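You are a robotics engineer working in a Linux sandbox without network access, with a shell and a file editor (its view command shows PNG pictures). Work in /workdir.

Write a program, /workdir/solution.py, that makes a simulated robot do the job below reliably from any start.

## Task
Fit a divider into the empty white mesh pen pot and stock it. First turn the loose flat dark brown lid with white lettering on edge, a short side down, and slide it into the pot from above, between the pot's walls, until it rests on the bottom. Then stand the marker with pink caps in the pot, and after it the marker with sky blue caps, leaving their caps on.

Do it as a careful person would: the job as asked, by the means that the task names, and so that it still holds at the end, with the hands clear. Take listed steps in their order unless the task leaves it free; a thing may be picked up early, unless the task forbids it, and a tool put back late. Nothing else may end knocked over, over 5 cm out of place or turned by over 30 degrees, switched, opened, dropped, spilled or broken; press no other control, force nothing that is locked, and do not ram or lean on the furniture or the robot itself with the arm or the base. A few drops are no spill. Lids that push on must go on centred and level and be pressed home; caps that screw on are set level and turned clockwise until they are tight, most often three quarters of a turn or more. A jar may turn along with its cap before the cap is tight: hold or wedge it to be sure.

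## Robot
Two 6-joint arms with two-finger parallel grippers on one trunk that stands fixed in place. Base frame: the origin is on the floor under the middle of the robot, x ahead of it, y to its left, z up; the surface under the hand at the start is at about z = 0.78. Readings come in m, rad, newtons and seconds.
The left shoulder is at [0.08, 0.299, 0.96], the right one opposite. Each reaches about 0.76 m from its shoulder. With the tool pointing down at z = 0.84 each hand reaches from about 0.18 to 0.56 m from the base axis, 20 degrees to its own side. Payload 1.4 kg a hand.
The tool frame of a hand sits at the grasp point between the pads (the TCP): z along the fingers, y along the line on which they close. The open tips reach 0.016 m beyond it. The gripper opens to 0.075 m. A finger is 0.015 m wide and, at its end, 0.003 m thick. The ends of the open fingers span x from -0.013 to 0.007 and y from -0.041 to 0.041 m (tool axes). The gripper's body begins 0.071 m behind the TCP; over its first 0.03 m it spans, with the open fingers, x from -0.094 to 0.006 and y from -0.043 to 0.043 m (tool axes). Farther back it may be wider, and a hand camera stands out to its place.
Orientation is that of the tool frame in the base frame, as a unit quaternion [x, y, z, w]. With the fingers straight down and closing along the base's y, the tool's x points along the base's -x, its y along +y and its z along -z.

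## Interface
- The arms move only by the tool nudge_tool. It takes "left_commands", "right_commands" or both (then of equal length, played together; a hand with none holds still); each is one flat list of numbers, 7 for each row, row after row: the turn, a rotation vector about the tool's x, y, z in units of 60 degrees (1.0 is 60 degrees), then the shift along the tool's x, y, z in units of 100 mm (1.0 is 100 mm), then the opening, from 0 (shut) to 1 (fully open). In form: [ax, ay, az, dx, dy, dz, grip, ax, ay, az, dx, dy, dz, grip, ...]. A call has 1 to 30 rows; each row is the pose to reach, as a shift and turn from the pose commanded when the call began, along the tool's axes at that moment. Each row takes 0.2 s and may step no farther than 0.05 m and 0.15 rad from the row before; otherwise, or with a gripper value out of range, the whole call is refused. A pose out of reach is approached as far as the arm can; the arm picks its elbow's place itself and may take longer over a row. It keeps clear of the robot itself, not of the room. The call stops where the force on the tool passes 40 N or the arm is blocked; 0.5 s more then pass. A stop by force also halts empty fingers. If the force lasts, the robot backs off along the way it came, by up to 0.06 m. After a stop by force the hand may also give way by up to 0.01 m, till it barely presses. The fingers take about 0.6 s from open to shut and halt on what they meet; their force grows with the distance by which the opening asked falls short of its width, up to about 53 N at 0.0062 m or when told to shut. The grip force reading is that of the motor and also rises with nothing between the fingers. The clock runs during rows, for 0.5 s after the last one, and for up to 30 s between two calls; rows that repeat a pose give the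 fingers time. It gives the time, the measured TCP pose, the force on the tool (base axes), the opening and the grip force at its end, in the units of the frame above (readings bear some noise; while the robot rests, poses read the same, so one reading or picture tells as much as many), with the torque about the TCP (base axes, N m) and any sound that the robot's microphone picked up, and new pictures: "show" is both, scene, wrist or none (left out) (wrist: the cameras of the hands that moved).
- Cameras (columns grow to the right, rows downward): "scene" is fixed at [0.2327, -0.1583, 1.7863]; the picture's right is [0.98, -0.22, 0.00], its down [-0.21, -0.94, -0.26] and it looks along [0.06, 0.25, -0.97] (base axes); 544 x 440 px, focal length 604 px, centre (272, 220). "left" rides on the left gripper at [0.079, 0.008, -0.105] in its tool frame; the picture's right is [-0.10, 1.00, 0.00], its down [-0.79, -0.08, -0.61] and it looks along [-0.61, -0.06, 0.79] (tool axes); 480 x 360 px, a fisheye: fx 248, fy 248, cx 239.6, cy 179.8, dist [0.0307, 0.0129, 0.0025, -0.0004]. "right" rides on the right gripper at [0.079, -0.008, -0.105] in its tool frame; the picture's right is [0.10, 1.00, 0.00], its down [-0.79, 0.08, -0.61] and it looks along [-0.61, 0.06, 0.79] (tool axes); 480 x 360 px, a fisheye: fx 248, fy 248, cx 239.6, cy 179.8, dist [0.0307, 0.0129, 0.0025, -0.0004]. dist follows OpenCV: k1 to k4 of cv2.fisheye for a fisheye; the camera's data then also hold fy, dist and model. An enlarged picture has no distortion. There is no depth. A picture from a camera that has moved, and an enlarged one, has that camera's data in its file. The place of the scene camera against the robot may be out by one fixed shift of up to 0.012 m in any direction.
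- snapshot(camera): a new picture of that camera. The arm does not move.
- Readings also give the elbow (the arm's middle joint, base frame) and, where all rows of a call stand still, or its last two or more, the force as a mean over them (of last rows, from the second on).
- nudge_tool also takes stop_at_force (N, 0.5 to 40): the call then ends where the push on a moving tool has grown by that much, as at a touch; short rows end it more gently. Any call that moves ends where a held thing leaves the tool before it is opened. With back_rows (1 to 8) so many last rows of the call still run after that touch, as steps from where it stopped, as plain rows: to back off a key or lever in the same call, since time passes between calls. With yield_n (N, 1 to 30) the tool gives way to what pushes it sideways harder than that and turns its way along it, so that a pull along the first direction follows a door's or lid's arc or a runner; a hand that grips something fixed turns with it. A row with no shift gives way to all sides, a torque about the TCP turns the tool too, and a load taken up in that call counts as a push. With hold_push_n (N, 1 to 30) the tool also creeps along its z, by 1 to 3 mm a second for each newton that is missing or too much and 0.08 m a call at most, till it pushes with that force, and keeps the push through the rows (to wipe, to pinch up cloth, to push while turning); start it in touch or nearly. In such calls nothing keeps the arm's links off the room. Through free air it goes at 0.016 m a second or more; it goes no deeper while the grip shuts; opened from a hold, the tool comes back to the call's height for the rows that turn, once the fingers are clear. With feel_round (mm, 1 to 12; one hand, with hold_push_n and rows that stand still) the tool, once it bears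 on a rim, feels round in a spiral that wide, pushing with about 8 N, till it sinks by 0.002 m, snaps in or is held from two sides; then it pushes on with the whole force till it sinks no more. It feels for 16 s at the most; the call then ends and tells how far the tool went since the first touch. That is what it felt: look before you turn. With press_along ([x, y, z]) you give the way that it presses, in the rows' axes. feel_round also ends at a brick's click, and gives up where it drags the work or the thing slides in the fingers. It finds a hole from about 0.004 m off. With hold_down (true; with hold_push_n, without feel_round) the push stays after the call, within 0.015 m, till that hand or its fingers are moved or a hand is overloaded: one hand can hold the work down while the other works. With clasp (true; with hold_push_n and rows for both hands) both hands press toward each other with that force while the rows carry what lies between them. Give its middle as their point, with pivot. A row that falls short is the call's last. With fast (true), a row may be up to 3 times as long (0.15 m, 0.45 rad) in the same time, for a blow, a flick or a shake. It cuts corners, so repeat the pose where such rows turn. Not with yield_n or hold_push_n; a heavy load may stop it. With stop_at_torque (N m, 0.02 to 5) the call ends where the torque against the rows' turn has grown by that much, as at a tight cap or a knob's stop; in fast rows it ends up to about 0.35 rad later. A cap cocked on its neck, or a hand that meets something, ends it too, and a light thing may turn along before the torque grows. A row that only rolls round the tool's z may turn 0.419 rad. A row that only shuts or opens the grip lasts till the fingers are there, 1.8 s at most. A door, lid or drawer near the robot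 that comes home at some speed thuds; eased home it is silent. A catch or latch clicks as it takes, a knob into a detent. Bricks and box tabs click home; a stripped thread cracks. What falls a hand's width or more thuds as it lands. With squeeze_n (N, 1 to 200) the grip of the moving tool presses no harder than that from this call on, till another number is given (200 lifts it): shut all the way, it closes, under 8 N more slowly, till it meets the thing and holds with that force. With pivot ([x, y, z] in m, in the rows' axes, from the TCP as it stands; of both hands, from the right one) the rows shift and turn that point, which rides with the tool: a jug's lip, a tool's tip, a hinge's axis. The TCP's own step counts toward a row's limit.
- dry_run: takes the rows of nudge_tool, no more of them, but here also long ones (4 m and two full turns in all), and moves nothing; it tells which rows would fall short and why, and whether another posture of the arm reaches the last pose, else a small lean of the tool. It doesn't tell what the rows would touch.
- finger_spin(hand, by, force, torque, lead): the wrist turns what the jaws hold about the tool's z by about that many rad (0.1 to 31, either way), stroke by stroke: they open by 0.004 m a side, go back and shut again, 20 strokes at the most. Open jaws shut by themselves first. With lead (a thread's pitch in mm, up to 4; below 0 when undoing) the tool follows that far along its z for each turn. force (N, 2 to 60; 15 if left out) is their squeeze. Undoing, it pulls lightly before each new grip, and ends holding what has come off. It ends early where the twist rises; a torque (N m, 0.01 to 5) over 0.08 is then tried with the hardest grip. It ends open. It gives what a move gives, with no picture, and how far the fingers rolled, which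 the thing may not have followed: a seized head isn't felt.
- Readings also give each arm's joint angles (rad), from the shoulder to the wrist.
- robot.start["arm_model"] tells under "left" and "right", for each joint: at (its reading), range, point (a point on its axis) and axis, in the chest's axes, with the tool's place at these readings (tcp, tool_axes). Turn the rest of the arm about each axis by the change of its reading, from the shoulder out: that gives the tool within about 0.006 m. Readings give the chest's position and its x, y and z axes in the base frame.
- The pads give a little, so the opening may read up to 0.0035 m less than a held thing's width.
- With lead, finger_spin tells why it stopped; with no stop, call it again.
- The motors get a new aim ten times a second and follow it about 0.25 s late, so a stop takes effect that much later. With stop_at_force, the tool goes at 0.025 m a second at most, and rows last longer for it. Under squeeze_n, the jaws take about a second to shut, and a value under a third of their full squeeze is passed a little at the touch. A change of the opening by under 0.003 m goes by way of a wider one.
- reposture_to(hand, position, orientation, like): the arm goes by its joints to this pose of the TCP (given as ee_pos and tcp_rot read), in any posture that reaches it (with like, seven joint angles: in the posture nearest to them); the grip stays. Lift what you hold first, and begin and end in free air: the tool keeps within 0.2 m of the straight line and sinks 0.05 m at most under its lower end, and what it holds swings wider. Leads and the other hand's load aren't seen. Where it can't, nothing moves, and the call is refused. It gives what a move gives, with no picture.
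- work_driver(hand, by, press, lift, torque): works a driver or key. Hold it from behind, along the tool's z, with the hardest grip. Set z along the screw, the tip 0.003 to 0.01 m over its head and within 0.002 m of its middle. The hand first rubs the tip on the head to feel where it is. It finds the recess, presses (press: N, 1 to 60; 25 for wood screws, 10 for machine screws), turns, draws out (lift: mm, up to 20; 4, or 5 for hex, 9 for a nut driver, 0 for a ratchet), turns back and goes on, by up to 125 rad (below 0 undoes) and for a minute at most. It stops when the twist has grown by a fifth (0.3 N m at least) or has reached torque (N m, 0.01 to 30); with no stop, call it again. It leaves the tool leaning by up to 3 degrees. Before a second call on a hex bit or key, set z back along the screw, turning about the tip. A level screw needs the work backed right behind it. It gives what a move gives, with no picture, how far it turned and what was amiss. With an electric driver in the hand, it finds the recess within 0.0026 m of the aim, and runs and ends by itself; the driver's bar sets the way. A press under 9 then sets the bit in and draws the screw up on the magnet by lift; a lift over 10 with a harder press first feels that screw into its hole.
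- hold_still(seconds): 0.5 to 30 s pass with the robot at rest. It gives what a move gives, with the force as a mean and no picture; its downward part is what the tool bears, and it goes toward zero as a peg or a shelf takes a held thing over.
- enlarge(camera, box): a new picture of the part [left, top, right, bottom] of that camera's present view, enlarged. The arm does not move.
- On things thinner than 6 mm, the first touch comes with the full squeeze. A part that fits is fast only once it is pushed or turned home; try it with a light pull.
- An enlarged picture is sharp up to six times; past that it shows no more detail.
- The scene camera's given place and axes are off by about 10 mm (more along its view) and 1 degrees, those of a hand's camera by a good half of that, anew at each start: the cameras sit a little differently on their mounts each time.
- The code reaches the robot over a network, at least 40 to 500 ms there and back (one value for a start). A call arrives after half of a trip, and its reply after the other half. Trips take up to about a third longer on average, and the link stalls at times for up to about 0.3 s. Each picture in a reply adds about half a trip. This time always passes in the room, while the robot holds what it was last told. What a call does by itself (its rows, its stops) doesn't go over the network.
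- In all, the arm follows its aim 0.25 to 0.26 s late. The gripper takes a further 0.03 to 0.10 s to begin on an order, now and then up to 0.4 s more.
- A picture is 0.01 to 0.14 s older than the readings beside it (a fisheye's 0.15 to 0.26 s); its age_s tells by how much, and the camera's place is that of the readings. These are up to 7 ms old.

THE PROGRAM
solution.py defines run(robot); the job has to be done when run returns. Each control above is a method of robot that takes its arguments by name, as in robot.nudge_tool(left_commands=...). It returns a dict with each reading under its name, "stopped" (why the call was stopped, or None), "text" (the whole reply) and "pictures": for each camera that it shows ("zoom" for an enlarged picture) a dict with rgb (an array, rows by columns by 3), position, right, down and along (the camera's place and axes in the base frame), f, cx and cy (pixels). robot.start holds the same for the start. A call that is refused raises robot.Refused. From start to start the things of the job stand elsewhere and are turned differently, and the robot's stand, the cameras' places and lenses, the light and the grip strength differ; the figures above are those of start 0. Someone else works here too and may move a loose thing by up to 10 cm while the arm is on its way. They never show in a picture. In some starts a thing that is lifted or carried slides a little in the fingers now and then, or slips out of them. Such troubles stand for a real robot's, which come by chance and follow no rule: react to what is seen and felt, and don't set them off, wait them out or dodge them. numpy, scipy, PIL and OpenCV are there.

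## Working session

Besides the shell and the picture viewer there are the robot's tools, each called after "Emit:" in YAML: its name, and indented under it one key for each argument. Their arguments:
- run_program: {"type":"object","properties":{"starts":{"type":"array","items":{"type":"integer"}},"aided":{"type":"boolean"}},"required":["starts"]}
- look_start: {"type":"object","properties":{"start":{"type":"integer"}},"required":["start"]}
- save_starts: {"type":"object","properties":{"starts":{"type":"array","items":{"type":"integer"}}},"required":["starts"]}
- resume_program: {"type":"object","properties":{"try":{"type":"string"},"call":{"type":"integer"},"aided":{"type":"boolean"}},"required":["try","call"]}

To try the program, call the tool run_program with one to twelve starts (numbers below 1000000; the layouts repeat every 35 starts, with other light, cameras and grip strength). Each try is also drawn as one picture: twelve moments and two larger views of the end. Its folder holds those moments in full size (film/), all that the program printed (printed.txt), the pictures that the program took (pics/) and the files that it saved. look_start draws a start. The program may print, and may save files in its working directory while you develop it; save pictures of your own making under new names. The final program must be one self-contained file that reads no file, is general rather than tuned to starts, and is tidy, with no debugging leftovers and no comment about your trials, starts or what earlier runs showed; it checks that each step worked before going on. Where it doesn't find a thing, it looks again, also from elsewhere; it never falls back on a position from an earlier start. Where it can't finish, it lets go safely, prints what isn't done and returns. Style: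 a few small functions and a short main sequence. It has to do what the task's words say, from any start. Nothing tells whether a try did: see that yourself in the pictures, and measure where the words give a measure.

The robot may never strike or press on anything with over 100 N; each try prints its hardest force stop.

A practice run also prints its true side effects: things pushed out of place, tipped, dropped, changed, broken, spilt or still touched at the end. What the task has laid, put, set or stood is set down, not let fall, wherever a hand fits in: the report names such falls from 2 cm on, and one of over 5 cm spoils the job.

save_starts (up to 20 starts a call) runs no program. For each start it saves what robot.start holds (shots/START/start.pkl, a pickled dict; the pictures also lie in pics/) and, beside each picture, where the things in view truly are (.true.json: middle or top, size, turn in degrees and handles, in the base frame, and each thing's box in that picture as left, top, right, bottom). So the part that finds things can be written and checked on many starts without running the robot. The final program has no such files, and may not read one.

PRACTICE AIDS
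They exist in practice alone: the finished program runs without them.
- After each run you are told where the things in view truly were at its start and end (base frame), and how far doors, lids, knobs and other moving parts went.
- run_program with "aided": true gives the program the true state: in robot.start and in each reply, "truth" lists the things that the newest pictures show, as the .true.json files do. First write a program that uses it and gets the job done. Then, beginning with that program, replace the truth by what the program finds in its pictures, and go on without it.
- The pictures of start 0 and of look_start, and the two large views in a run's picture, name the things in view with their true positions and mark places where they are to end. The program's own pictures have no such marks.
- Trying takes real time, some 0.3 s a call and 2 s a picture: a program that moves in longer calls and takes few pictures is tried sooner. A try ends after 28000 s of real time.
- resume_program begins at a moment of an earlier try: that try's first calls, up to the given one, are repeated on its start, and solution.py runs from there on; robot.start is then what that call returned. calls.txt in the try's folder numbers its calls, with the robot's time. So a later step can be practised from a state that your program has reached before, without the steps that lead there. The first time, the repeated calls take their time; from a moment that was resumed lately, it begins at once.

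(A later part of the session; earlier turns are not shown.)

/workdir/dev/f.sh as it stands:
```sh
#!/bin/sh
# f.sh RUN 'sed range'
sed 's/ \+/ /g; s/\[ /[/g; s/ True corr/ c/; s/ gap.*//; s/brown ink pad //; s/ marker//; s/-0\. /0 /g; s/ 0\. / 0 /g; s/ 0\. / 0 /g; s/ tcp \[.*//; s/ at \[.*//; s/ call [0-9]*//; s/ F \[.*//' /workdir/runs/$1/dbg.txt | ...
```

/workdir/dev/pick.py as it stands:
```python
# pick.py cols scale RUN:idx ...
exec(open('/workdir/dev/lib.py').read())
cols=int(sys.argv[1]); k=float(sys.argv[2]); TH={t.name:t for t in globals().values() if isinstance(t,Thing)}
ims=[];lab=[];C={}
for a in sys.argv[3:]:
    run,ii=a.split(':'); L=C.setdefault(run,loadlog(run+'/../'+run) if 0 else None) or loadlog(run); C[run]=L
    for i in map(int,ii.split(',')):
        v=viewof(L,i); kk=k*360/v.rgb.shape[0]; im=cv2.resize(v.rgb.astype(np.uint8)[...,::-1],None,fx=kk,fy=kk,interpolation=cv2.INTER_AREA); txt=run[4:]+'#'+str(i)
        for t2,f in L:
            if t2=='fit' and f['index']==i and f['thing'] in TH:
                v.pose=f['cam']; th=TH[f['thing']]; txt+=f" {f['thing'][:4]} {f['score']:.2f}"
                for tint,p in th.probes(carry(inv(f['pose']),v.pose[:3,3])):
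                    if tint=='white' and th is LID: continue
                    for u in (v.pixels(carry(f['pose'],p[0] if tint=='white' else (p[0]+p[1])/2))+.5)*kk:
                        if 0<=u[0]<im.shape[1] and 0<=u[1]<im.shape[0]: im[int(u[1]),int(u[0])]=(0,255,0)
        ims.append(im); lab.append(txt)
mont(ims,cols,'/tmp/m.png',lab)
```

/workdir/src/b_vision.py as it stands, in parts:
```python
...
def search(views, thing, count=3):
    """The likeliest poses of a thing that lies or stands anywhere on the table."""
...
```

Emit:
run_program:
  starts: [8,13,14,15,16,17]
  aided: true

```text
start 8: the program ran to its end; ended at 585 s after 208 calls; force stops 0; side effects: none; picture: runs/013_start8/film.png
truly, at the start (base frame, m): brown ink pad lid middle [0.4, -0.1, 0.786], turned -90.0 degrees; pen pot top [0.421, 0.054, 0.784], turned -9.0 degrees; pink marker middle [0.37, 0.215, 0.787], turned 0.0 degrees; sky blue marker middle [0.46, 0.235, 0.787], turned 0.0 degrees; pink brush tip cap middle [0.37, 0.262, 0.787], turned 0.0 degrees; pink fine tip cap middle [0.37, 0.138, 0.787], turned 180.0 degrees; sky blue brush tip cap middle [0.46, 0.282, 0.787], turned 0.0 degrees; sky blue fine tip cap middle [0.46, 0.158, 0.787], turned 180.0 degrees; pen pot middle [0.421, 0.054, 0.829], turned -9.0 degrees; dotted embossing plate middle [0.575, -0.475, 0.783], turned -88.0 degrees; dark green fine tip cap middle [0.609, 0.322, 0.787], turned 54.0 degrees; green card strip middle [0.59, -0.31, 0.78]; turtle card strip middle [0.642, 0.125, 0.784]; dark green marker middle [0.672, 0.278, 0.787], turned -126.0 degrees; grid paper pad middle [0.646, 0.092, 0.782], turned -92.0 degrees; light green marker middle [0.626, 0.004, 0.79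], turned 157.0 degrees
truly, at the end (base frame, m): brown ink pad lid middle [0.42, 0.055, 0.831], turned -137.0 degrees; pen pot top [0.421, 0.056, 0.784], turned -8.0 degrees; pink marker middle [0.444, 0.044, 0.871], turned -127.0 degrees; sky blue marker middle [0.42, 0.028, 0.876], turned -129.0 degrees; dotted embossing plate middle [0.575, -0.475, 0.783], turned -88.0 degrees; green card strip middle [0.59, -0.31, 0.78]; dark green fine tip cap middle [0.609, 0.322, 0.787], turned 54.0 degrees
truly, parts that move: spray button slides from 0 (shut) to 6 (open) mm: -0 at the start, -0 to -0 on the way, -0 at the end; square punch ram slides from 0 (shut) to 8 (open) mm: -0 at the start, -0 to -0 on the way, -0 at the end; square punch lever turns from 0 (shut) to 20 (open) degrees: -0 at the start, -0 to -0 on the way, -0 at the end
done

start 13: the program ran to its end; ended at 673 s after 246 calls; force stops 0; side effects: none; picture: runs/013_start13/film.png
truly, at the start (base frame, m): brown ink pad lid middle [0.35, -0.15, 0.786], turned -90.0 degrees; pen pot top [0.371, -0.015, 0.784], turned 22.0 degrees; pink marker middle [0.32, 0.165, 0.787], turned 0.0 degrees; sky blue marker middle [0.41, 0.185, 0.787], turned 0.0 degrees; pen pot middle [0.371, -0.015, 0.829], turned 22.0 degrees; pink brush tip cap middle [0.32, 0.212, 0.787], turned 0.0 degrees; pink fine tip cap middle [0.32, 0.088, 0.787], turned 180.0 degrees; sky blue fine tip cap middle [0.41, 0.108, 0.787], turned 180.0 degrees; sky blue brush tip cap middle [0.41, 0.232, 0.787], turned 0.0 degrees; white card panel middle [0.548, -0.245, 0.78]; light green marker middle [0.576, -0.046, 0.79], turned 157.0 degrees; dark green fine tip cap middle [0.559, 0.272,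 0.787], turned 54.0 degrees; grid paper pad middle [0.596, 0.042, 0.782], turned -92.0 degrees; turtle card strip middle [0.592, 0.075, 0.784]; green card strip middle [0.54, -0.36, 0.78]; dark green marker middle [0.622, 0.228, 0.787], turned -126.0 degrees
truly, at the end (base frame, m): brown ink pad lid middle [0.369, -0.016, 0.831], turned 38.0 degrees; pen pot top [0.371, -0.014, 0.784], turned 23.0 degrees; pink marker middle [0.392, -0.03, 0.872], turned -142.0 degrees; sky blue marker middle [0.368, -0.042, 0.875], turned -140.0 degrees; green card strip middle [0.54, -0.36, 0.78]; dotted embossing plate middle [0.525, -0.525, 0.783], turned -88.0 degrees; sky blue brush tip cap middle [0.379, -0.053, 0.92], turned -140.0 degrees; pink brush tip cap middle [0.398, -0.05, 0.913], turned -142.0 degrees; white card panel middle [0.548, -0.245, 0.78]; dark green fine tip cap middle [0.559, 0.272, 0.787], turned 54.0 degrees
truly, parts that move: spray button slides from 0 (shut) to 6 (open) mm: -0 at the start, -0 to -0 on the way, -0 at the end; square punch ram slides from 0 (shut) to 8 (open) mm: -0 at the start, -0 to -0 on the way, -0 at the end
the lid slipped out of the fingers
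the lid is not to be seen in the pot
done

start 14: the program ran to its end; ended at 1847 s after 660 calls; force stops 0; side effects: none; picture: runs/013_start14/film.png
truly, at the start (base frame, m): brown ink pad lid middle [0.45, -0.2, 0.786], turned -90.0 degrees; pen pot top [0.514, -0.062, 0.784], turned -153.0 degrees; pink marker middle [0.42, 0.115, 0.787], turned 0.0 degrees; sky blue marker middle [0.51, 0.135, 0.787], turned 0.0 degrees; pink brush tip cap middle [0.42, 0.162, 0.787], turned 0.0 degrees; pink fine tip cap middle [0.42, 0.038, 0.787], turned 180.0 degrees; sky blue brush tip cap middle [0.51, 0.182, 0.787], turned 0.0 degrees; sky blue fine tip cap middle [0.51, 0.058, 0.787], turned 180.0 degrees; pen pot middle [0.514, -0.062, 0.829], turned -153.0 degrees; dark green fine tip cap middle [0.659, 0.222, 0.787], turned 54.0 degrees; dotted embossing plate middle [0.625, -0.575, 0.783], turned -88.0 degrees; green card strip middle [0.64, -0.41, 0.78]
truly, at the end (base frame, m): brown ink pad lid middle [0.509, -0.075, 0.831], turned -153.0 degrees; pen pot top [0.512, -0.074, 0.784], turned -155.0 degrees; pink marker middle [0.531, -0.093, 0.873], turned -146.0 degrees; sky blue marker middle [0.516, -0.001, 0.787], turned -44.0 degrees; pencil middle [0.4, 0.6, 0.784], turned -90.0 degrees; pencil middle [0.45, 0.6, 0.784], turned -90.0 degrees; pink brush tip cap middle [0.532, -0.114, 0.914], turned -146.0 degrees; spray button middle [0.63, 0.575, 0.892], slid to -0.0 (shut 0.0, open 0.006); green card strip middle [0.64, -0.41, 0.78]; stamp scrubber middle [0.625, 0.44, 0.786], turned -88.0 degrees; dotted embossing plate middle [0.625, -0.575, 0.783], turned -88.0 degrees; stamp cleaner spray middle [0.63, 0.575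, 0.83], turned -90.0 degrees; white card panel middle [0.648, -0.295, 0.78]
truly, parts that move: spray button slides from 0 (shut) to 6 (open) mm: -0 at the start, -0 to -0 on the way, -0 at the end; square punch lever turns from 0 (shut) to 20 (open) degrees: -0 at the start, -0 to -0 on the way, -0 at the end; square punch ram slides from 0 (shut) to 8 (open) mm: -0 at the start, -0 to -0 on the way, -0 at the end
the blue marker did not go into the pot
the blue marker did not go into the pot
the blue marker did not go into the pot
the blue marker did not go into the pot
the fingers did not get down round the blue marker
the fingers did not get down round the blue marker
the fingers did not get down round the blue marker
the blue marker is not where it was
not in the pot: blue marker

start 15: the program ran to its end; ended at 527 s after 219 calls; force stops 0; side effects: none; picture: runs/013_start15/film.png
truly, at the start (base frame, m): brown ink pad lid middle [0.35, -0.1, 0.786], turned -90.0 degrees; pen pot top [0.37, 0.044, 0.784], turned -55.0 degrees; pink marker middle [0.32, 0.215, 0.787], turned 0.0 degrees; sky blue marker middle [0.41, 0.235, 0.787], turned 0.0 degrees; pink brush tip cap middle [0.32, 0.262, 0.787], turned 0.0 degrees; pen pot middle [0.37, 0.044, 0.829], turned -55.0 degrees; sky blue brush tip cap middle [0.41, 0.282, 0.787], turned 0.0 degrees; pink fine tip cap middle [0.32, 0.138, 0.787], turned 180.0 degrees; sky blue fine tip cap middle [0.41, 0.158, 0.787], turned 180.0 degrees; dark green fine tip cap middle [0.559, 0.322, 0.787], turned 54.0 degrees; dark green marker middle [0.621, 0.278, 0.787], turned -126.0 degrees; turtle card strip middle [0.592, 0.125, 0.784]; grid paper pad middle [0.596, 0.092,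 0.782], turned -92.0 degrees; light green fine tip cap middle [0.642, 0.303, 0.787], turned 61.0 degrees; light green marker middle [0.576, 0.004, 0.79], turned 157.0 degrees; dark green brush tip cap middle [0.659, 0.251, 0.787], turned -126.0 degrees
truly, at the end (base frame, m): brown ink pad lid middle [0.369, 0.04, 0.831], turned -133.0 degrees; pen pot top [0.372, 0.043, 0.784], turned -56.0 degrees; pink marker middle [0.396, 0.031, 0.872], turned -136.0 degrees; sky blue marker middle [0.374, 0.015, 0.876], turned -131.0 degrees; dotted embossing plate middle [0.525, -0.475, 0.783], turned -88.0 degrees; stamp scrubber middle [0.525, 0.54, 0.786], turned -88.0 degrees; green card strip middle [0.54, -0.31, 0.78]; white card panel middle [0.548, -0.195, 0.78]
truly, parts that move: spray button slides from 0 (shut) to 6 (open) mm: -0 at the start, -0 to -0 on the way, -0 at the end; square punch lever turns from 0 (shut) to 20 (open) degrees: -0 at the start, -0 to -0 on the way, -0 at the end
done

start 16: the program ran to its end; ended at 680 s after 259 calls; force stops 0; side effects: none; picture: runs/013_start16/film.png
truly, at the start (base frame, m): brown ink pad lid middle [0.4, -0.15, 0.786], turned -90.0 degrees; pen pot top [0.448, 0.018, 0.784], turned 127.0 degrees; pink marker middle [0.37, 0.165, 0.787], turned 0.0 degrees; sky blue marker middle [0.46, 0.185, 0.787], turned 0.0 degrees; pink brush tip cap middle [0.37, 0.212, 0.787], turned 0.0 degrees; pink fine tip cap middle [0.37, 0.088, 0.787], turned 180.0 degrees; pen pot middle [0.448, 0.018, 0.829], turned 127.0 degrees; sky blue fine tip cap middle [0.46, 0.108, 0.787], turned 180.0 degrees; sky blue brush tip cap middle [0.46, 0.232, 0.787], turned 0.0 degrees; white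 card panel middle [0.598, -0.245, 0.78]; light green marker middle [0.626, -0.046, 0.79], turned 157.0 degrees; dark green fine tip cap middle [0.609, 0.272, 0.787], turned 54.0 degrees; turtle card strip middle [0.642, 0.075, 0.784]; green card strip middle [0.59, -0.36, 0.78]; grid paper pad middle [0.646, 0.042, 0.782], turned -92.0 degrees; dark green marker middle [0.672, 0.228, 0.787], turned -126.0 degrees
truly, at the end (base frame, m): brown ink pad lid middle [0.448, 0.016, 0.831], turned -143.0 degrees; pen pot top [0.45, 0.017, 0.784], turned 124.0 degrees; pink marker middle [0.472, 0.002, 0.874], turned -127.0 degrees; sky blue marker middle [0.422, 0.014, 0.878], turned -126.0 degrees; dotted embossing plate middle [0.575, -0.525, 0.783], turned -88.0 degrees; green card strip middle [0.59, -0.36, 0.78]
truly, parts that move: spray button slides from 0 (shut) to 6 (open) mm: -0 at the start, -0 to -0 on the way, -0 at the end; square punch ram slides from 0 (shut) to 8 (open) mm: -0 at the start, -0 to -0 on the way, -0 at the end
the blue marker did not go into the pot
done

start 17: the program ran to its end; ended at 601 s after 206 calls; force stops 0; side effects: none; picture: runs/013_start17/film.png
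truly, at the start (base frame, m): brown ink pad lid middle [0.35, -0.2, 0.786], turned -90.0 degrees; pink marker middle [0.32, 0.115, 0.787], turned 0.0 degrees; sky blue marker middle [0.41, 0.135, 0.787], turned 0.0 degrees; pink brush tip cap middle [0.32, 0.162, 0.787], turned 0.0 degrees; pen pot middle [0.375, -0.045, 0.829], turned 116.0 degrees; pink fine tip cap middle [0.32, 0.038, 0.787], turned 180.0 degrees; sky blue brush tip cap middle [0.41, 0.182, 0.787], turned 0.0 degrees; sky blue fine tip cap middle [0.41, 0.058, 0.787], turned 180.0 degrees; dark green fine tip cap middle [0.559, 0.222, 0.787], turned 54.0 degrees; light green marker middle [0.576, -0.096, 0.79], turned 157.0 degrees; white card panel middle [0.548, -0.295, 0.78]; turtle card strip middle [0.592, 0.025, 0.784]; dark green marker middle [0.621, 0.178, 0.787], turned -126.0 degrees; grid paper pad middle [0.596, -0.008, 0.782], turned -92.0 degrees; light green fine tip cap middle [0.642, 0.203, 0.787], turned 61.0 degrees; dark green brush tip cap middle [0.659, 0.151, 0.787], turned -126.0 degrees
truly, at the end (base frame, m): brown ink pad lid middle [0.367, -0.055, 0.831], turned -145.0 degrees; pen pot top [0.369, -0.053, 0.784], turned 111.0 degrees; pink marker middle [0.391, -0.071, 0.874], turned -138.0 degrees; sky blue marker middle [0.366, -0.081, 0.876], turned -140.0 degrees; pencil middle [0.3, 0.6, 0.784], turned -90.0 degrees; pencil middle [0.35, 0.6, 0.784], turned -90.0 degrees; stamp scrubber middle [0.525, 0.44, 0.786], turned -88.0 degrees; stamp cleaner spray middle [0.53, 0.575, 0.83], turned -90.0 degrees; green card strip middle [0.54, -0.41, 0.78]; dotted embossing plate middle [0.525, -0.575, 0.783], turned -88.0 degrees; sky blue brush tip cap middle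 [0.375, -0.091, 0.921], turned -140.0 degrees; pink brush tip cap middle [0.395, -0.089, 0.917], turned -138.0 degrees; white card panel middle [0.548, -0.295, 0.78]
truly, parts that move: spray button slides from 0 (shut) to 6 (open) mm: -0 at the start, -0 to -0 on the way, -0 at the end; square punch ram slides from 0 (shut) to 8 (open) mm: -0 at the start, -0 to -0 on the way, -0 at the end
done
```

```bash
cd /workdir && dev/f.sh 013_start14 '/== pick_up blue/,/TROUBLE/p' | sed '/TROUBLE/q' | sed -n '/== put_in/,$p' | grep -v "fit pot"; echo; dev/f.sh 013_start16 '/== pick_up blue/,/TROUBLE/p' | sed '/TROUBLE/q' | sed -n '/== put_in/,$p' | grep -v "fit pot" | grep -v "look\|fit blue" | tail -16;  grep -n "divider" runs/013_start14/dbg.txt runs/013_start16/dbg.txt | sed 's/ \+/ /g' | cut -c6-90
```

```text
== put_in
 move left t=417.3 calls 1 left [-1.2 -0.3 -4.2] [-0.7 -0.1 -0.2]
 look #263 left c [8.6 6.5 -8.2] [-0.6 1.2 1.5]
 TRUE sky blue [0.332, -0.063, 0.975] yaw -131.0 tilt 29 [0.921, 1.03]
 divider #265 0.76 [-4.1 -2.6 0 0 0 -59.8]
 move left t=449.8 calls 1 left [-2.6 16.5 -10.1] [-1.2 3.9 0.8]
 look #272 left c [0.2 3.1 -0.6] [0.2 0.6 0.5]
 TRUE sky blue [0.499, -0.074, 1.033] yaw -130.0 tilt 11 [0.974, 1.093]
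 look #274 right c [-4.3 -2. 15.3] [0.2 -0.3 0.4]
 fit blue #272 0.07 moved [0 -3.5 0 0 0 -0.1]
 fit blue #274 0.32 moved [-2.6 0 -0.7 0 0 0 ]
 move left t=461.1 calls 3 left [2.5 1.2 4.6] [-0.4 -0.7 -0.2]
 look #283 left c [1.2 0.1 -0.1] [0 -0.2 0 ]
 TRUE sky blue [0.505, -0.086, 0.996] yaw -129.0 tilt 5 [0.936, 1.055]
 look #285 right c [-10.5 22.1 -3.1] [-4.8 0.5 -4. ]
 fit blue #283 0.06 moved [0. 0 0 0 0 0.2]
 fit blue #285 0.31 moved [0.3 0 -0.2 0 0.2 0 ]
 move left t=470.1 calls 3 left [4. 1.8 2.7] [-0.5 -0.7 -0.3]
 look #294 left c [-0.1 0.3 -0.3] [-0.2 0 0 ]
 TRUE sky blue [0.506, -0.085, 0.993] yaw -129.0 tilt 5 [0.933, 1.053]
 look #296 right c [-1.2 -0.4 -0.4] [0 0.3 -0.2]
 fit blue #294 0.06 moved [0. 0.1 0 0 0 0.3]
 fit blue #296 0.31 moved [0.4 0 0 0 0.1 0 ]
 move left t=479.1 calls 3 left [3.3 2. 1.9] [-0.5 -0.5 -0.3]
 look #305 left c [0.4 0.3 -0.3] [0.2 0.1 0 ]
 TRUE sky blue [0.505, -0.085, 0.992] yaw -129.0 tilt 6 [0.932, 1.051]
 look #307 right c [-1. 0 -0.2] [-0.1 0.2 -0.1]
 fit blue #305 0.06 moved [0 0 0 0 0 -0.]
 fit blue #307 0.31 moved [-0.1 0 0.1 0 -0.1 0 ]
 move left t=488.9 calls 3 left [3.6 2.9 1.3] [-0.3 -0.4 -0.4]
 look #316 left c [0 -0.2 0.3] [-0.1 0 0 ]
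 look #318 right c [-0.2 0 0.1] [0 0 -0.]
 fit blue #316 0.06 moved [0. 0.1 0 0 0 0.1]
 fit blue #318 0.31 moved [0. 0 -0.2 0 0.1 0 ]
 move left t=496.8 calls 1 left [7.7 -1.6 18.3] [-0.5 -3.3 -0.5]
== TROUBLE in put_in the blue did not go into the pot

 TRUE sky blue [0.441, -0.018, 1.043] yaw -126.0 tilt 1 [0.983, 1.102]
 TRUE sky blue [0.441, -0.017, 1.043] yaw -126.0 tilt 1 [0.984, 1.102]
 move left t=488.2 calls 1 left [0.7 -1.1 0 ] [-0.1 0 -0.1]
 TRUE sky blue [0.44, -0.007, 0.991] yaw -125.0 tilt 6 [0.931, 1.05]
 TRUE sky blue [0.44, -0.007, 0.99] yaw -125.0 tilt 6 [0.931, 1.05]
 move left t=495.7 calls 1 left [-1.8 0.8 -2.7] [-0.1 0.8 -0.1]
 move left t=497.2 calls 1 left [-1. 1.4 -3. ] [0. 0.4 0.1]
 TRUE sky blue [0.436, 0.0, 0.945] yaw -126.0 tilt 7 [0.885, 1.004]
 move left t=500.7 calls 1 left [0.3 -0.2 0.5] [-0.1 0 -0.1]
 TRUE sky blue [0.437, 0.0, 0.935] yaw -125.0 tilt 6 [0.875, 0.994]
 move left t=504.2 calls 1 left [-1.4 1.5 0.2] [0.1 0.3 0 ]
 TRUE sky blue [0.433, 0.002, 0.919] yaw -126.0 tilt 7 [0.86, 0.979]
 move left t=507.7 calls 1 left [-0.7 1.3 -2.3] [-0.3 0.4 -0.1]
 TRUE sky blue [0.433, 0.003, 0.902] yaw -125.0 tilt 7 [0.842, 0.962]
 move left t=510.6 calls 1 left [0.7 0.4 12.1] [-0.3 0.4 0 ]
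== TROUBLE in put_in the blue did not go into the pot
013_start14/dbg.txt:70: divider #99 0.70 [ 0.1 0.4 0. 0. 0. -61.3]
013_start14/dbg.txt:71: divider #105 0.80 [ -0.5 -0. 0. 0. 0. -61.4]
013_start14/dbg.txt:94: divider #145 0.70 [ -0.6 -0.5 0. 0. 0. -60.4]
013_start14/dbg.txt:172: divider #265 0.76 [ -4.1 -2.6 0. 0. 0. -59.8]
013_start14/dbg.txt:214: divider #337 0.73 [ -4.1 -2.6 0. 0. 0. -59.2]
013_start14/dbg.txt:289: divider #468 0.73 [ -4.3 -2.5 0. 0. 0. -59.4]
013_start14/dbg.txt:354: divider #569 0.70 [ -3.8 -2.6 0. 0. 0. -59.7]
013_start16/dbg.txt:92: divider #125 0.69 [ -1.4 -0.3 0. 0. 0. -52.1]
013_start16/dbg.txt:93: divider #131 0.66 [ -0.7 0. 0. 0. 0. -52. ]
013_start16/dbg.txt:116: divider #169 0.67 [ -2. 1.3 0. 0. 0. -50.9]
013_start16/dbg.txt:180: divider #267 0.72 [ -3.7 -2.8 0. 0. 0. -53.1]
013_start16/dbg.txt:220: divider #320 0.70 [ -3.5 -2.9 0. 0. 0. -52.7]
```

```bash
cd /workdir && python dev/pick.py 4 1 013_start14:265,272,283,285,316,318,320,263; grep -A3 "look #272\|look #316" runs/013_start14/dbg.txt | grep -v TRUE | cut -c1-150; python - <<'EOF'
import pickle,numpy as np
L=pickle.load(open('/workdir/runs/013_start14/log.pkl','rb'))
for i in range(266,324):
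    t,r=L[i]
    if t=='nudge_tool' and 'left_commands' in r['args']: print(i,r['left_joint angles'],r['left_ft_force'],[l for l in r['text'].splitlines() if ':' not in l[:22]][:1])
EOF
```

```text
  look #272 call 181 left True corr [ 0.2  3.1 -0.6] [0.2 0.6 0.5] tcp [ 500.3  -72.4 1062.7] gap 0.0132
  look #274 call 182 right True corr [-4.3 -2.  15.3] [ 0.2 -0.3  0.4] tcp [ 412.1 -155.1 1021.8] gap 0.0746
    fit pot #276 0.31 moved [-3.2  1.6  0.   0.   0.   0. ] at [521.1 -65.4 878. ]
--
  look #316 call 205 left True corr [-0.  -0.2  0.3] [-0.1 -0.   0. ] tcp [ 504.5  -81.3 1020.5] gap 0.0132
  look #318 call 206 right True corr [-0.2  0.   0.1] [-0.  0. -0.] tcp [ 399.3 -133.4 1018.4] gap 0.0746
    fit pot #320 0.28 moved [-3.4  1.5  0.   0.   0.   0. ] at [520.9 -65.6 878. ]
    fit blue marker #316 0.06 moved [ 0.   0.1  0.  -0.   0.   0.1] at [512.3 -85.5 976.6]
268 [0.752, 0.606, 0.0, 0.906, 0.667, 1.628, 0.072] [-9.7, 8.4, -6.9] ["left joints allow a turn about the tool's z of: [2.094, -1.92]"]
271 [0.735, 0.604, 0.0, 0.897, 0.735, 1.637, 0.052] [-0.7, 4.0, 1.2] ["left joints allow a turn about the tool's z of: [0.0, -1.571]"]
280 [0.74, 0.513, 0.0, 1.239, 0.38, 1.632, 0.08] [2.7, -0.8, 2.5] ["left joints allow a turn about the tool's z of: [0.175, -1.92]"]
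281 [0.742, 0.515, 0.0, 1.25, 0.374, 1.625, 0.079] [0.2, 3.3, 1.6] ["left joints allow a turn about the tool's z of: [0.0, -1.92]"]
282 [0.742, 0.522, 0.0, 1.243, 0.379, 1.632, 0.077] [0.2, 2.1, 1.4] ["left joints allow a turn about the tool's z of: [0.0, -1.92]"]
291 [0.742, 0.524, 0.0, 1.243, 0.38, 1.63, 0.075] [2.9, 0.1, 2.6] ["left joints allow a turn about the tool's z of: [0.0, -1.92]"]
292 [0.742, 0.524, 0.0, 1.25, 0.375, 1.637, 0.075] [3.8, -1.3, 1.8] ["left joints allow a turn about the tool's z of: [0.0, -1.92]"]
293 [0.742, 0.52, 0.0, 1.253, 0.372, 1.637, 0.075] [4.6, -0.5, 0.8] ["left joints allow a turn about the tool's z of: [0.0, -1.92]"]
302 [0.742, 0.52, 0.0, 1.255, 0.372, 1.634, 0.075] [3.2, -0.5, 2.5] ["left joints allow a turn about the tool's z of: [0.0, -1.92]"]
303 [0.742, 0.52, 0.0, 1.258, 0.367, 1.634, 0.072] [4.3, -1.9, 2.8] ["left joints allow a turn about the tool's z of: [0.0, -1.92]"]
304 [0.742, 0.52, 0.0, 1.257, 0.37, 1.634, 0.073] [1.9, 1.6, 0.0] ["left joints allow a turn about the tool's z of: [0.0, -1.92]"]
313 [0.744, 0.52, 0.0, 1.257, 0.37, 1.637, 0.07] [-0.1, 4.0, -0.3] ["left joints allow a turn about the tool's z of: [0.0, -1.92]"]
314 [0.744, 0.52, 0.0, 1.257, 0.37, 1.637, 0.072] [4.0, -1.2, 2.5] ["left joints allow a turn about the tool's z of: [0.0, -1.92]"]
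315 [0.744, 0.52, 0.0, 1.257, 0.372, 1.637, 0.073] [0.8, 2.0, 0.4] ["left joints allow a turn about the tool's z of: [0.0, -1.92]"]
```

View /tmp/m.png

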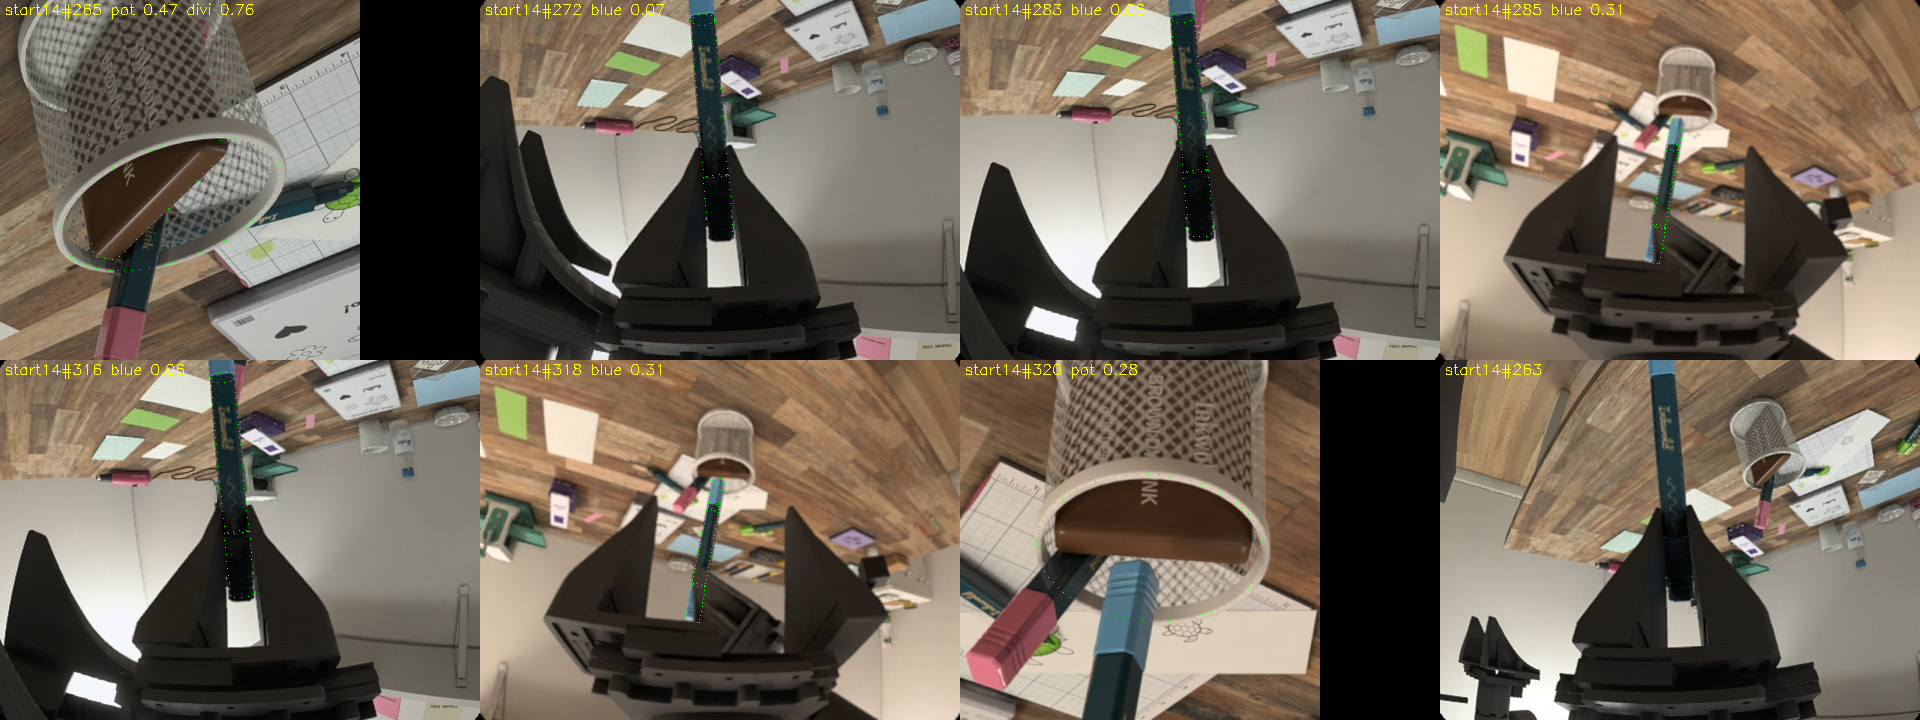

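```bash
cd /workdir && grep -n "==\|->" runs/013_start14/dbg.txt | tail -26 | cut -c1-100 | head -14; n=$(grep -n "did not get down" runs/013_start14/dbg.txt | head -1 | cut -d: -f1); sed 's/ \+/ /g; s/\[ /[/g' runs/013_start14/dbg.txt | sed -n "$((n-32)),$((n))p" | grep -v "fit" | cut -c1-130
```

```text
392:== free_spot call 396
393:   -> (array([370. , 210. , 786.7]), np.float64(89.99999999999999))
402:== fetch blue marker call 424
404:== pick_up blue marker call 430
441:== TROUBLE in pick_up the fingers did not get down round the blue marker
442:== TROUBLE in fetch the fingers did not get down round the blue marker
443:== stands_in_pot blue marker call 469
449:   -> False
451:== fetch blue marker call 490
453:== pick_up blue marker call 496
489:== TROUBLE in pick_up the fingers did not get down round the blue marker
490:== TROUBLE in fetch the fingers did not get down round the blue marker
491:== stands_in_pot blue marker call 536
497:   -> False
 look #677 call 438 left True corr [-0.2 -2.1 -0.6] [-0.2 -0. 0.2] tcp [405.7 172.5 823.9] gap 0.0388
 move left t=1116.0 calls 3 left [7.6 -31. -20.1] [0. 2.8 1.6] F [2.2, -1.3, -2.3]
 look #683 call 442 left True corr [0. -0.1 0.2] [0. 0.1 0.1] tcp [404.3 175.4 822.9] gap 0.0388
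 move left t=1128.2 calls 3 left [7.4 -31.9 -19.8] [-0. 2.5 1.8] F [2.1, -0.6, -2.2]
 look #689 call 446 left True corr [-0.2 0.2 -0.2] [-0.1 -0. -0.1] tcp [404. 175. 822.6] gap 0.0388
 move left t=1140.4 calls 3 left [9.1 -31.3 -19.3] [0.3 2.6 1.9] F [2.8, -0.1, -1.6]
 look #695 call 450 left True corr [-0.4 -0.3 0.2] [-0.1 -0. 0. ] tcp [405.5 175. 823.4] gap 0.0388
 move left t=1151.6 calls 3 left [9.9 -46.9 1.9] [1.1 8.6 1.6] F [0.6, -2.1, 4.3]
 look #701 call 454 left True corr [1. -0.8 2.4] [0.3 0.4 -0.1] tcp [407.7 159.2 809.7] gap 0.0388
 TRUE sky blue marker [0.389, 0.178, 0.787] yaw -5.0 tilt 90 [0.78, 0.793]
 move left t=1163.2 calls 3 left [11.6 -48.9 5. ] [1.5 9.3 2.1] F [3.2, -0.7, 4.8]
 look #707 call 458 left True corr [-0.1 0.4 -0.4] [-0.2 -0. -0. ] tcp [405.6 148.3 809.8] gap 0.0388
 TRUE sky blue marker [0.387, 0.167, 0.787] yaw -5.0 tilt 90 [0.78, 0.793]
 move left t=1174.8 calls 3 left [11.9 -48.5 5. ] [1.4 9.2 2.3] F [2.5, -1.6, 4.4]
 look #713 call 462 left True corr [0. -0.3 -0.3] [0. -0.1 -0.1] tcp [404.2 137.1 809.7] gap 0.0387
 TRUE sky blue marker [0.385, 0.156, 0.787] yaw -5.0 tilt 90 [0.78, 0.793]
 move left t=1186.7 calls 3 left [11.2 -48.6 5.1] [1.1 9.3 2.3] F [2.2, -3.0, 4.2]
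 look #719 call 466 left True corr [0.1 0.7 -0.2] [-0. -0.1 0.1] tcp [402. 126.8 809.8] gap 0.0387
 TRUE sky blue marker [0.383, 0.145, 0.787] yaw -5.0 tilt 90 [0.78, 0.793]
 move left t=1191.4 calls 1 left [13.7 -49.6 9.4] [1.8 9.4 2.6] F [2.7, -1.4, 5.5]
 move left t=1194.7 calls 1 left [15.1 -54.5 15.1] [2. 11.1 2.6] F [2.9, -2.5, 6.0]
 look #724 call 469 left True corr [0.3 0.6 0.6] [-0.1 0.1 0.1] tcp [404.1 110.5 810. ] gap 0.0385
 TRUE sky blue marker [0.385, 0.128, 0.787] yaw -6.0 tilt 90 [0.78, 0.793]
== TROUBLE in pick_up the fingers did not get down round the blue marker
```

```bash
cd /workdir && python - <<'EOF'
import pickle,numpy as np,re,collections,glob
C=collections.Counter(); ex={}
for f in sorted(glob.glob('/workdir/runs/01[1-3]*/log.pkl')):
    L=pickle.load(open(f,'rb'))
    for i,(t,r) in enumerate(L):
        if t=='nudge_tool':
            for l in r['text'].splitlines():
                k=re.sub(r'[-\d.]+','#',l)[:70]
                if re.match(r'(left|right|time|chest)[\w ]*: ?[\[#]',k) or 'joints allow' in k: continue
                C[k]+=1; ex.setdefault(k,[]).append((f[14:26],i,l))
for k,n in C.most_common(12): print(n,ex[k][0][2][:330],[e[:2] for e in ex[k][:6]] if n<30 else '')
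EOF
```

```text
105 stops so far: 1, the hardest at 40 N 
40 left hand out of reach, approached as far as the arm can: row 14 (row 14: the arm would meet the other arm; short by 0.006 m and 0.017 rad) 
4 stopped in row 8 (right hand): the held thing left the tool; the commanded pose is now the measured one [('011_start6/l', 47), ('011_start9/l', 44), ('011_start9/l', 127), ('013_start13/', 43)]
2 right hand out of reach, approached as far as the arm can: row 2 (row 2: the arm would meet the other arm; short by 0.004 m and 0.0 rad) [('013_start14/', 474), ('013_start14/', 575)]
1 stopped in row 5 (left hand): the held thing left the tool; the commanded pose is now the measured one [('011_start8/l', 325)]
1 heard: thud [('011_start8/l', 326)]
1 stopped in row 3 (right hand): the force on the tool passed its limit at 40 N (the readings are from after the stop); the commanded pose is now the measured one [('011_start9/l', 80)]
```

```bash
cd /workdir && cat > dev/notes.py <<'EOF'
# notes.py RUNGLOB: replies that fell short, with the aim error
import pickle,numpy as np,re,collections,glob,sys
for f in sorted(glob.glob(f'/workdir/runs/{sys.argv[1]}*/log.pkl')):
    L=pickle.load(open(f,'rb')); C=collections.defaultdict(list)
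    for i,(t,r) in enumerate(L):
        if t=='nudge_tool':
            for l in r['text'].splitlines():
                if 'out of reach' in l or 'heard' in l or l.startswith('stopped'):
                    m=re.search(r'\(row \d+: ([^;]*); short by ([\d.]+) m and ([\d.]+)',l)
                    C[l[:4]+' '+m.group(1) if m else l[-70:]].append(f'{i}:{m.group(2)}/{m.group(3)}' if m else i)
    if C: print(f[14:-8],{k:(len(v),v[:3],v[-1]) for k,v in C.items()})
EOF
python dev/notes.py 01 | cut -c1-420; dev/f.sh 013_start14 '392,408p' | grep -v "fit\|TRUE"
```

```text
011_start6 {'e held thing left the tool; the commanded pose is now the measured one': (1, [47], 47)}
011_start8 {'e held thing left the tool; the commanded pose is now the measured one': (1, [325], 325), 'heard: thud': (1, [326], 326)}
011_start9 {'e held thing left the tool; the commanded pose is now the measured one': (2, [44, 127], 127), 's are from after the stop); the commanded pose is now the measured one': (1, [80], 80)}
013_start13 {'e held thing left the tool; the commanded pose is now the measured one': (1, [43], 43)}
013_start14 {'left the arm would meet the other arm': (39, ['353:0.006/0.017', '354:0.013/0.017', '355:0.013/0.017'], '629:0.005/0.017'), 'righ the arm would meet the other arm': (2, ['474:0.004/0.0', '575:0.015/0.035'], '575:0.015/0.035')}
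013_start16 {'left the arm would meet the other arm': (1, ['305:0.007/0.0'], '305:0.007/0.0')}
== free_spot
 -> (array([370. , 210. , 786.7]), np.float64(89.99999999999999))
 look #639 left c [-8.1 -13.7 7.2] [1.2 -1.7 -1.8]
 move left t=1006.7 calls 3 left [8.4 -31.3 -22.5] [-0.2 2.8 1.8]
 look #644 left c [0.8 -1.9 0.3] [0.2 0.1 0.2]
 move left t=1018.6 calls 3 left [17.1 -39.7 -4.3] [1.7 5.9 2.1]
 move left t=1028.9 calls 1 left [5.2 -29. -23.4] [-0.5 1.9 0.8]
== fetch blue
== pick_up blue
 look #671 left c [-0.2 4.3 0.8] [-0.3 -0.2 -0.3]
 move left t=1103.9 calls 3 left [9.1 -31.9 -18.6] [0.6 2.6 2. ]
```

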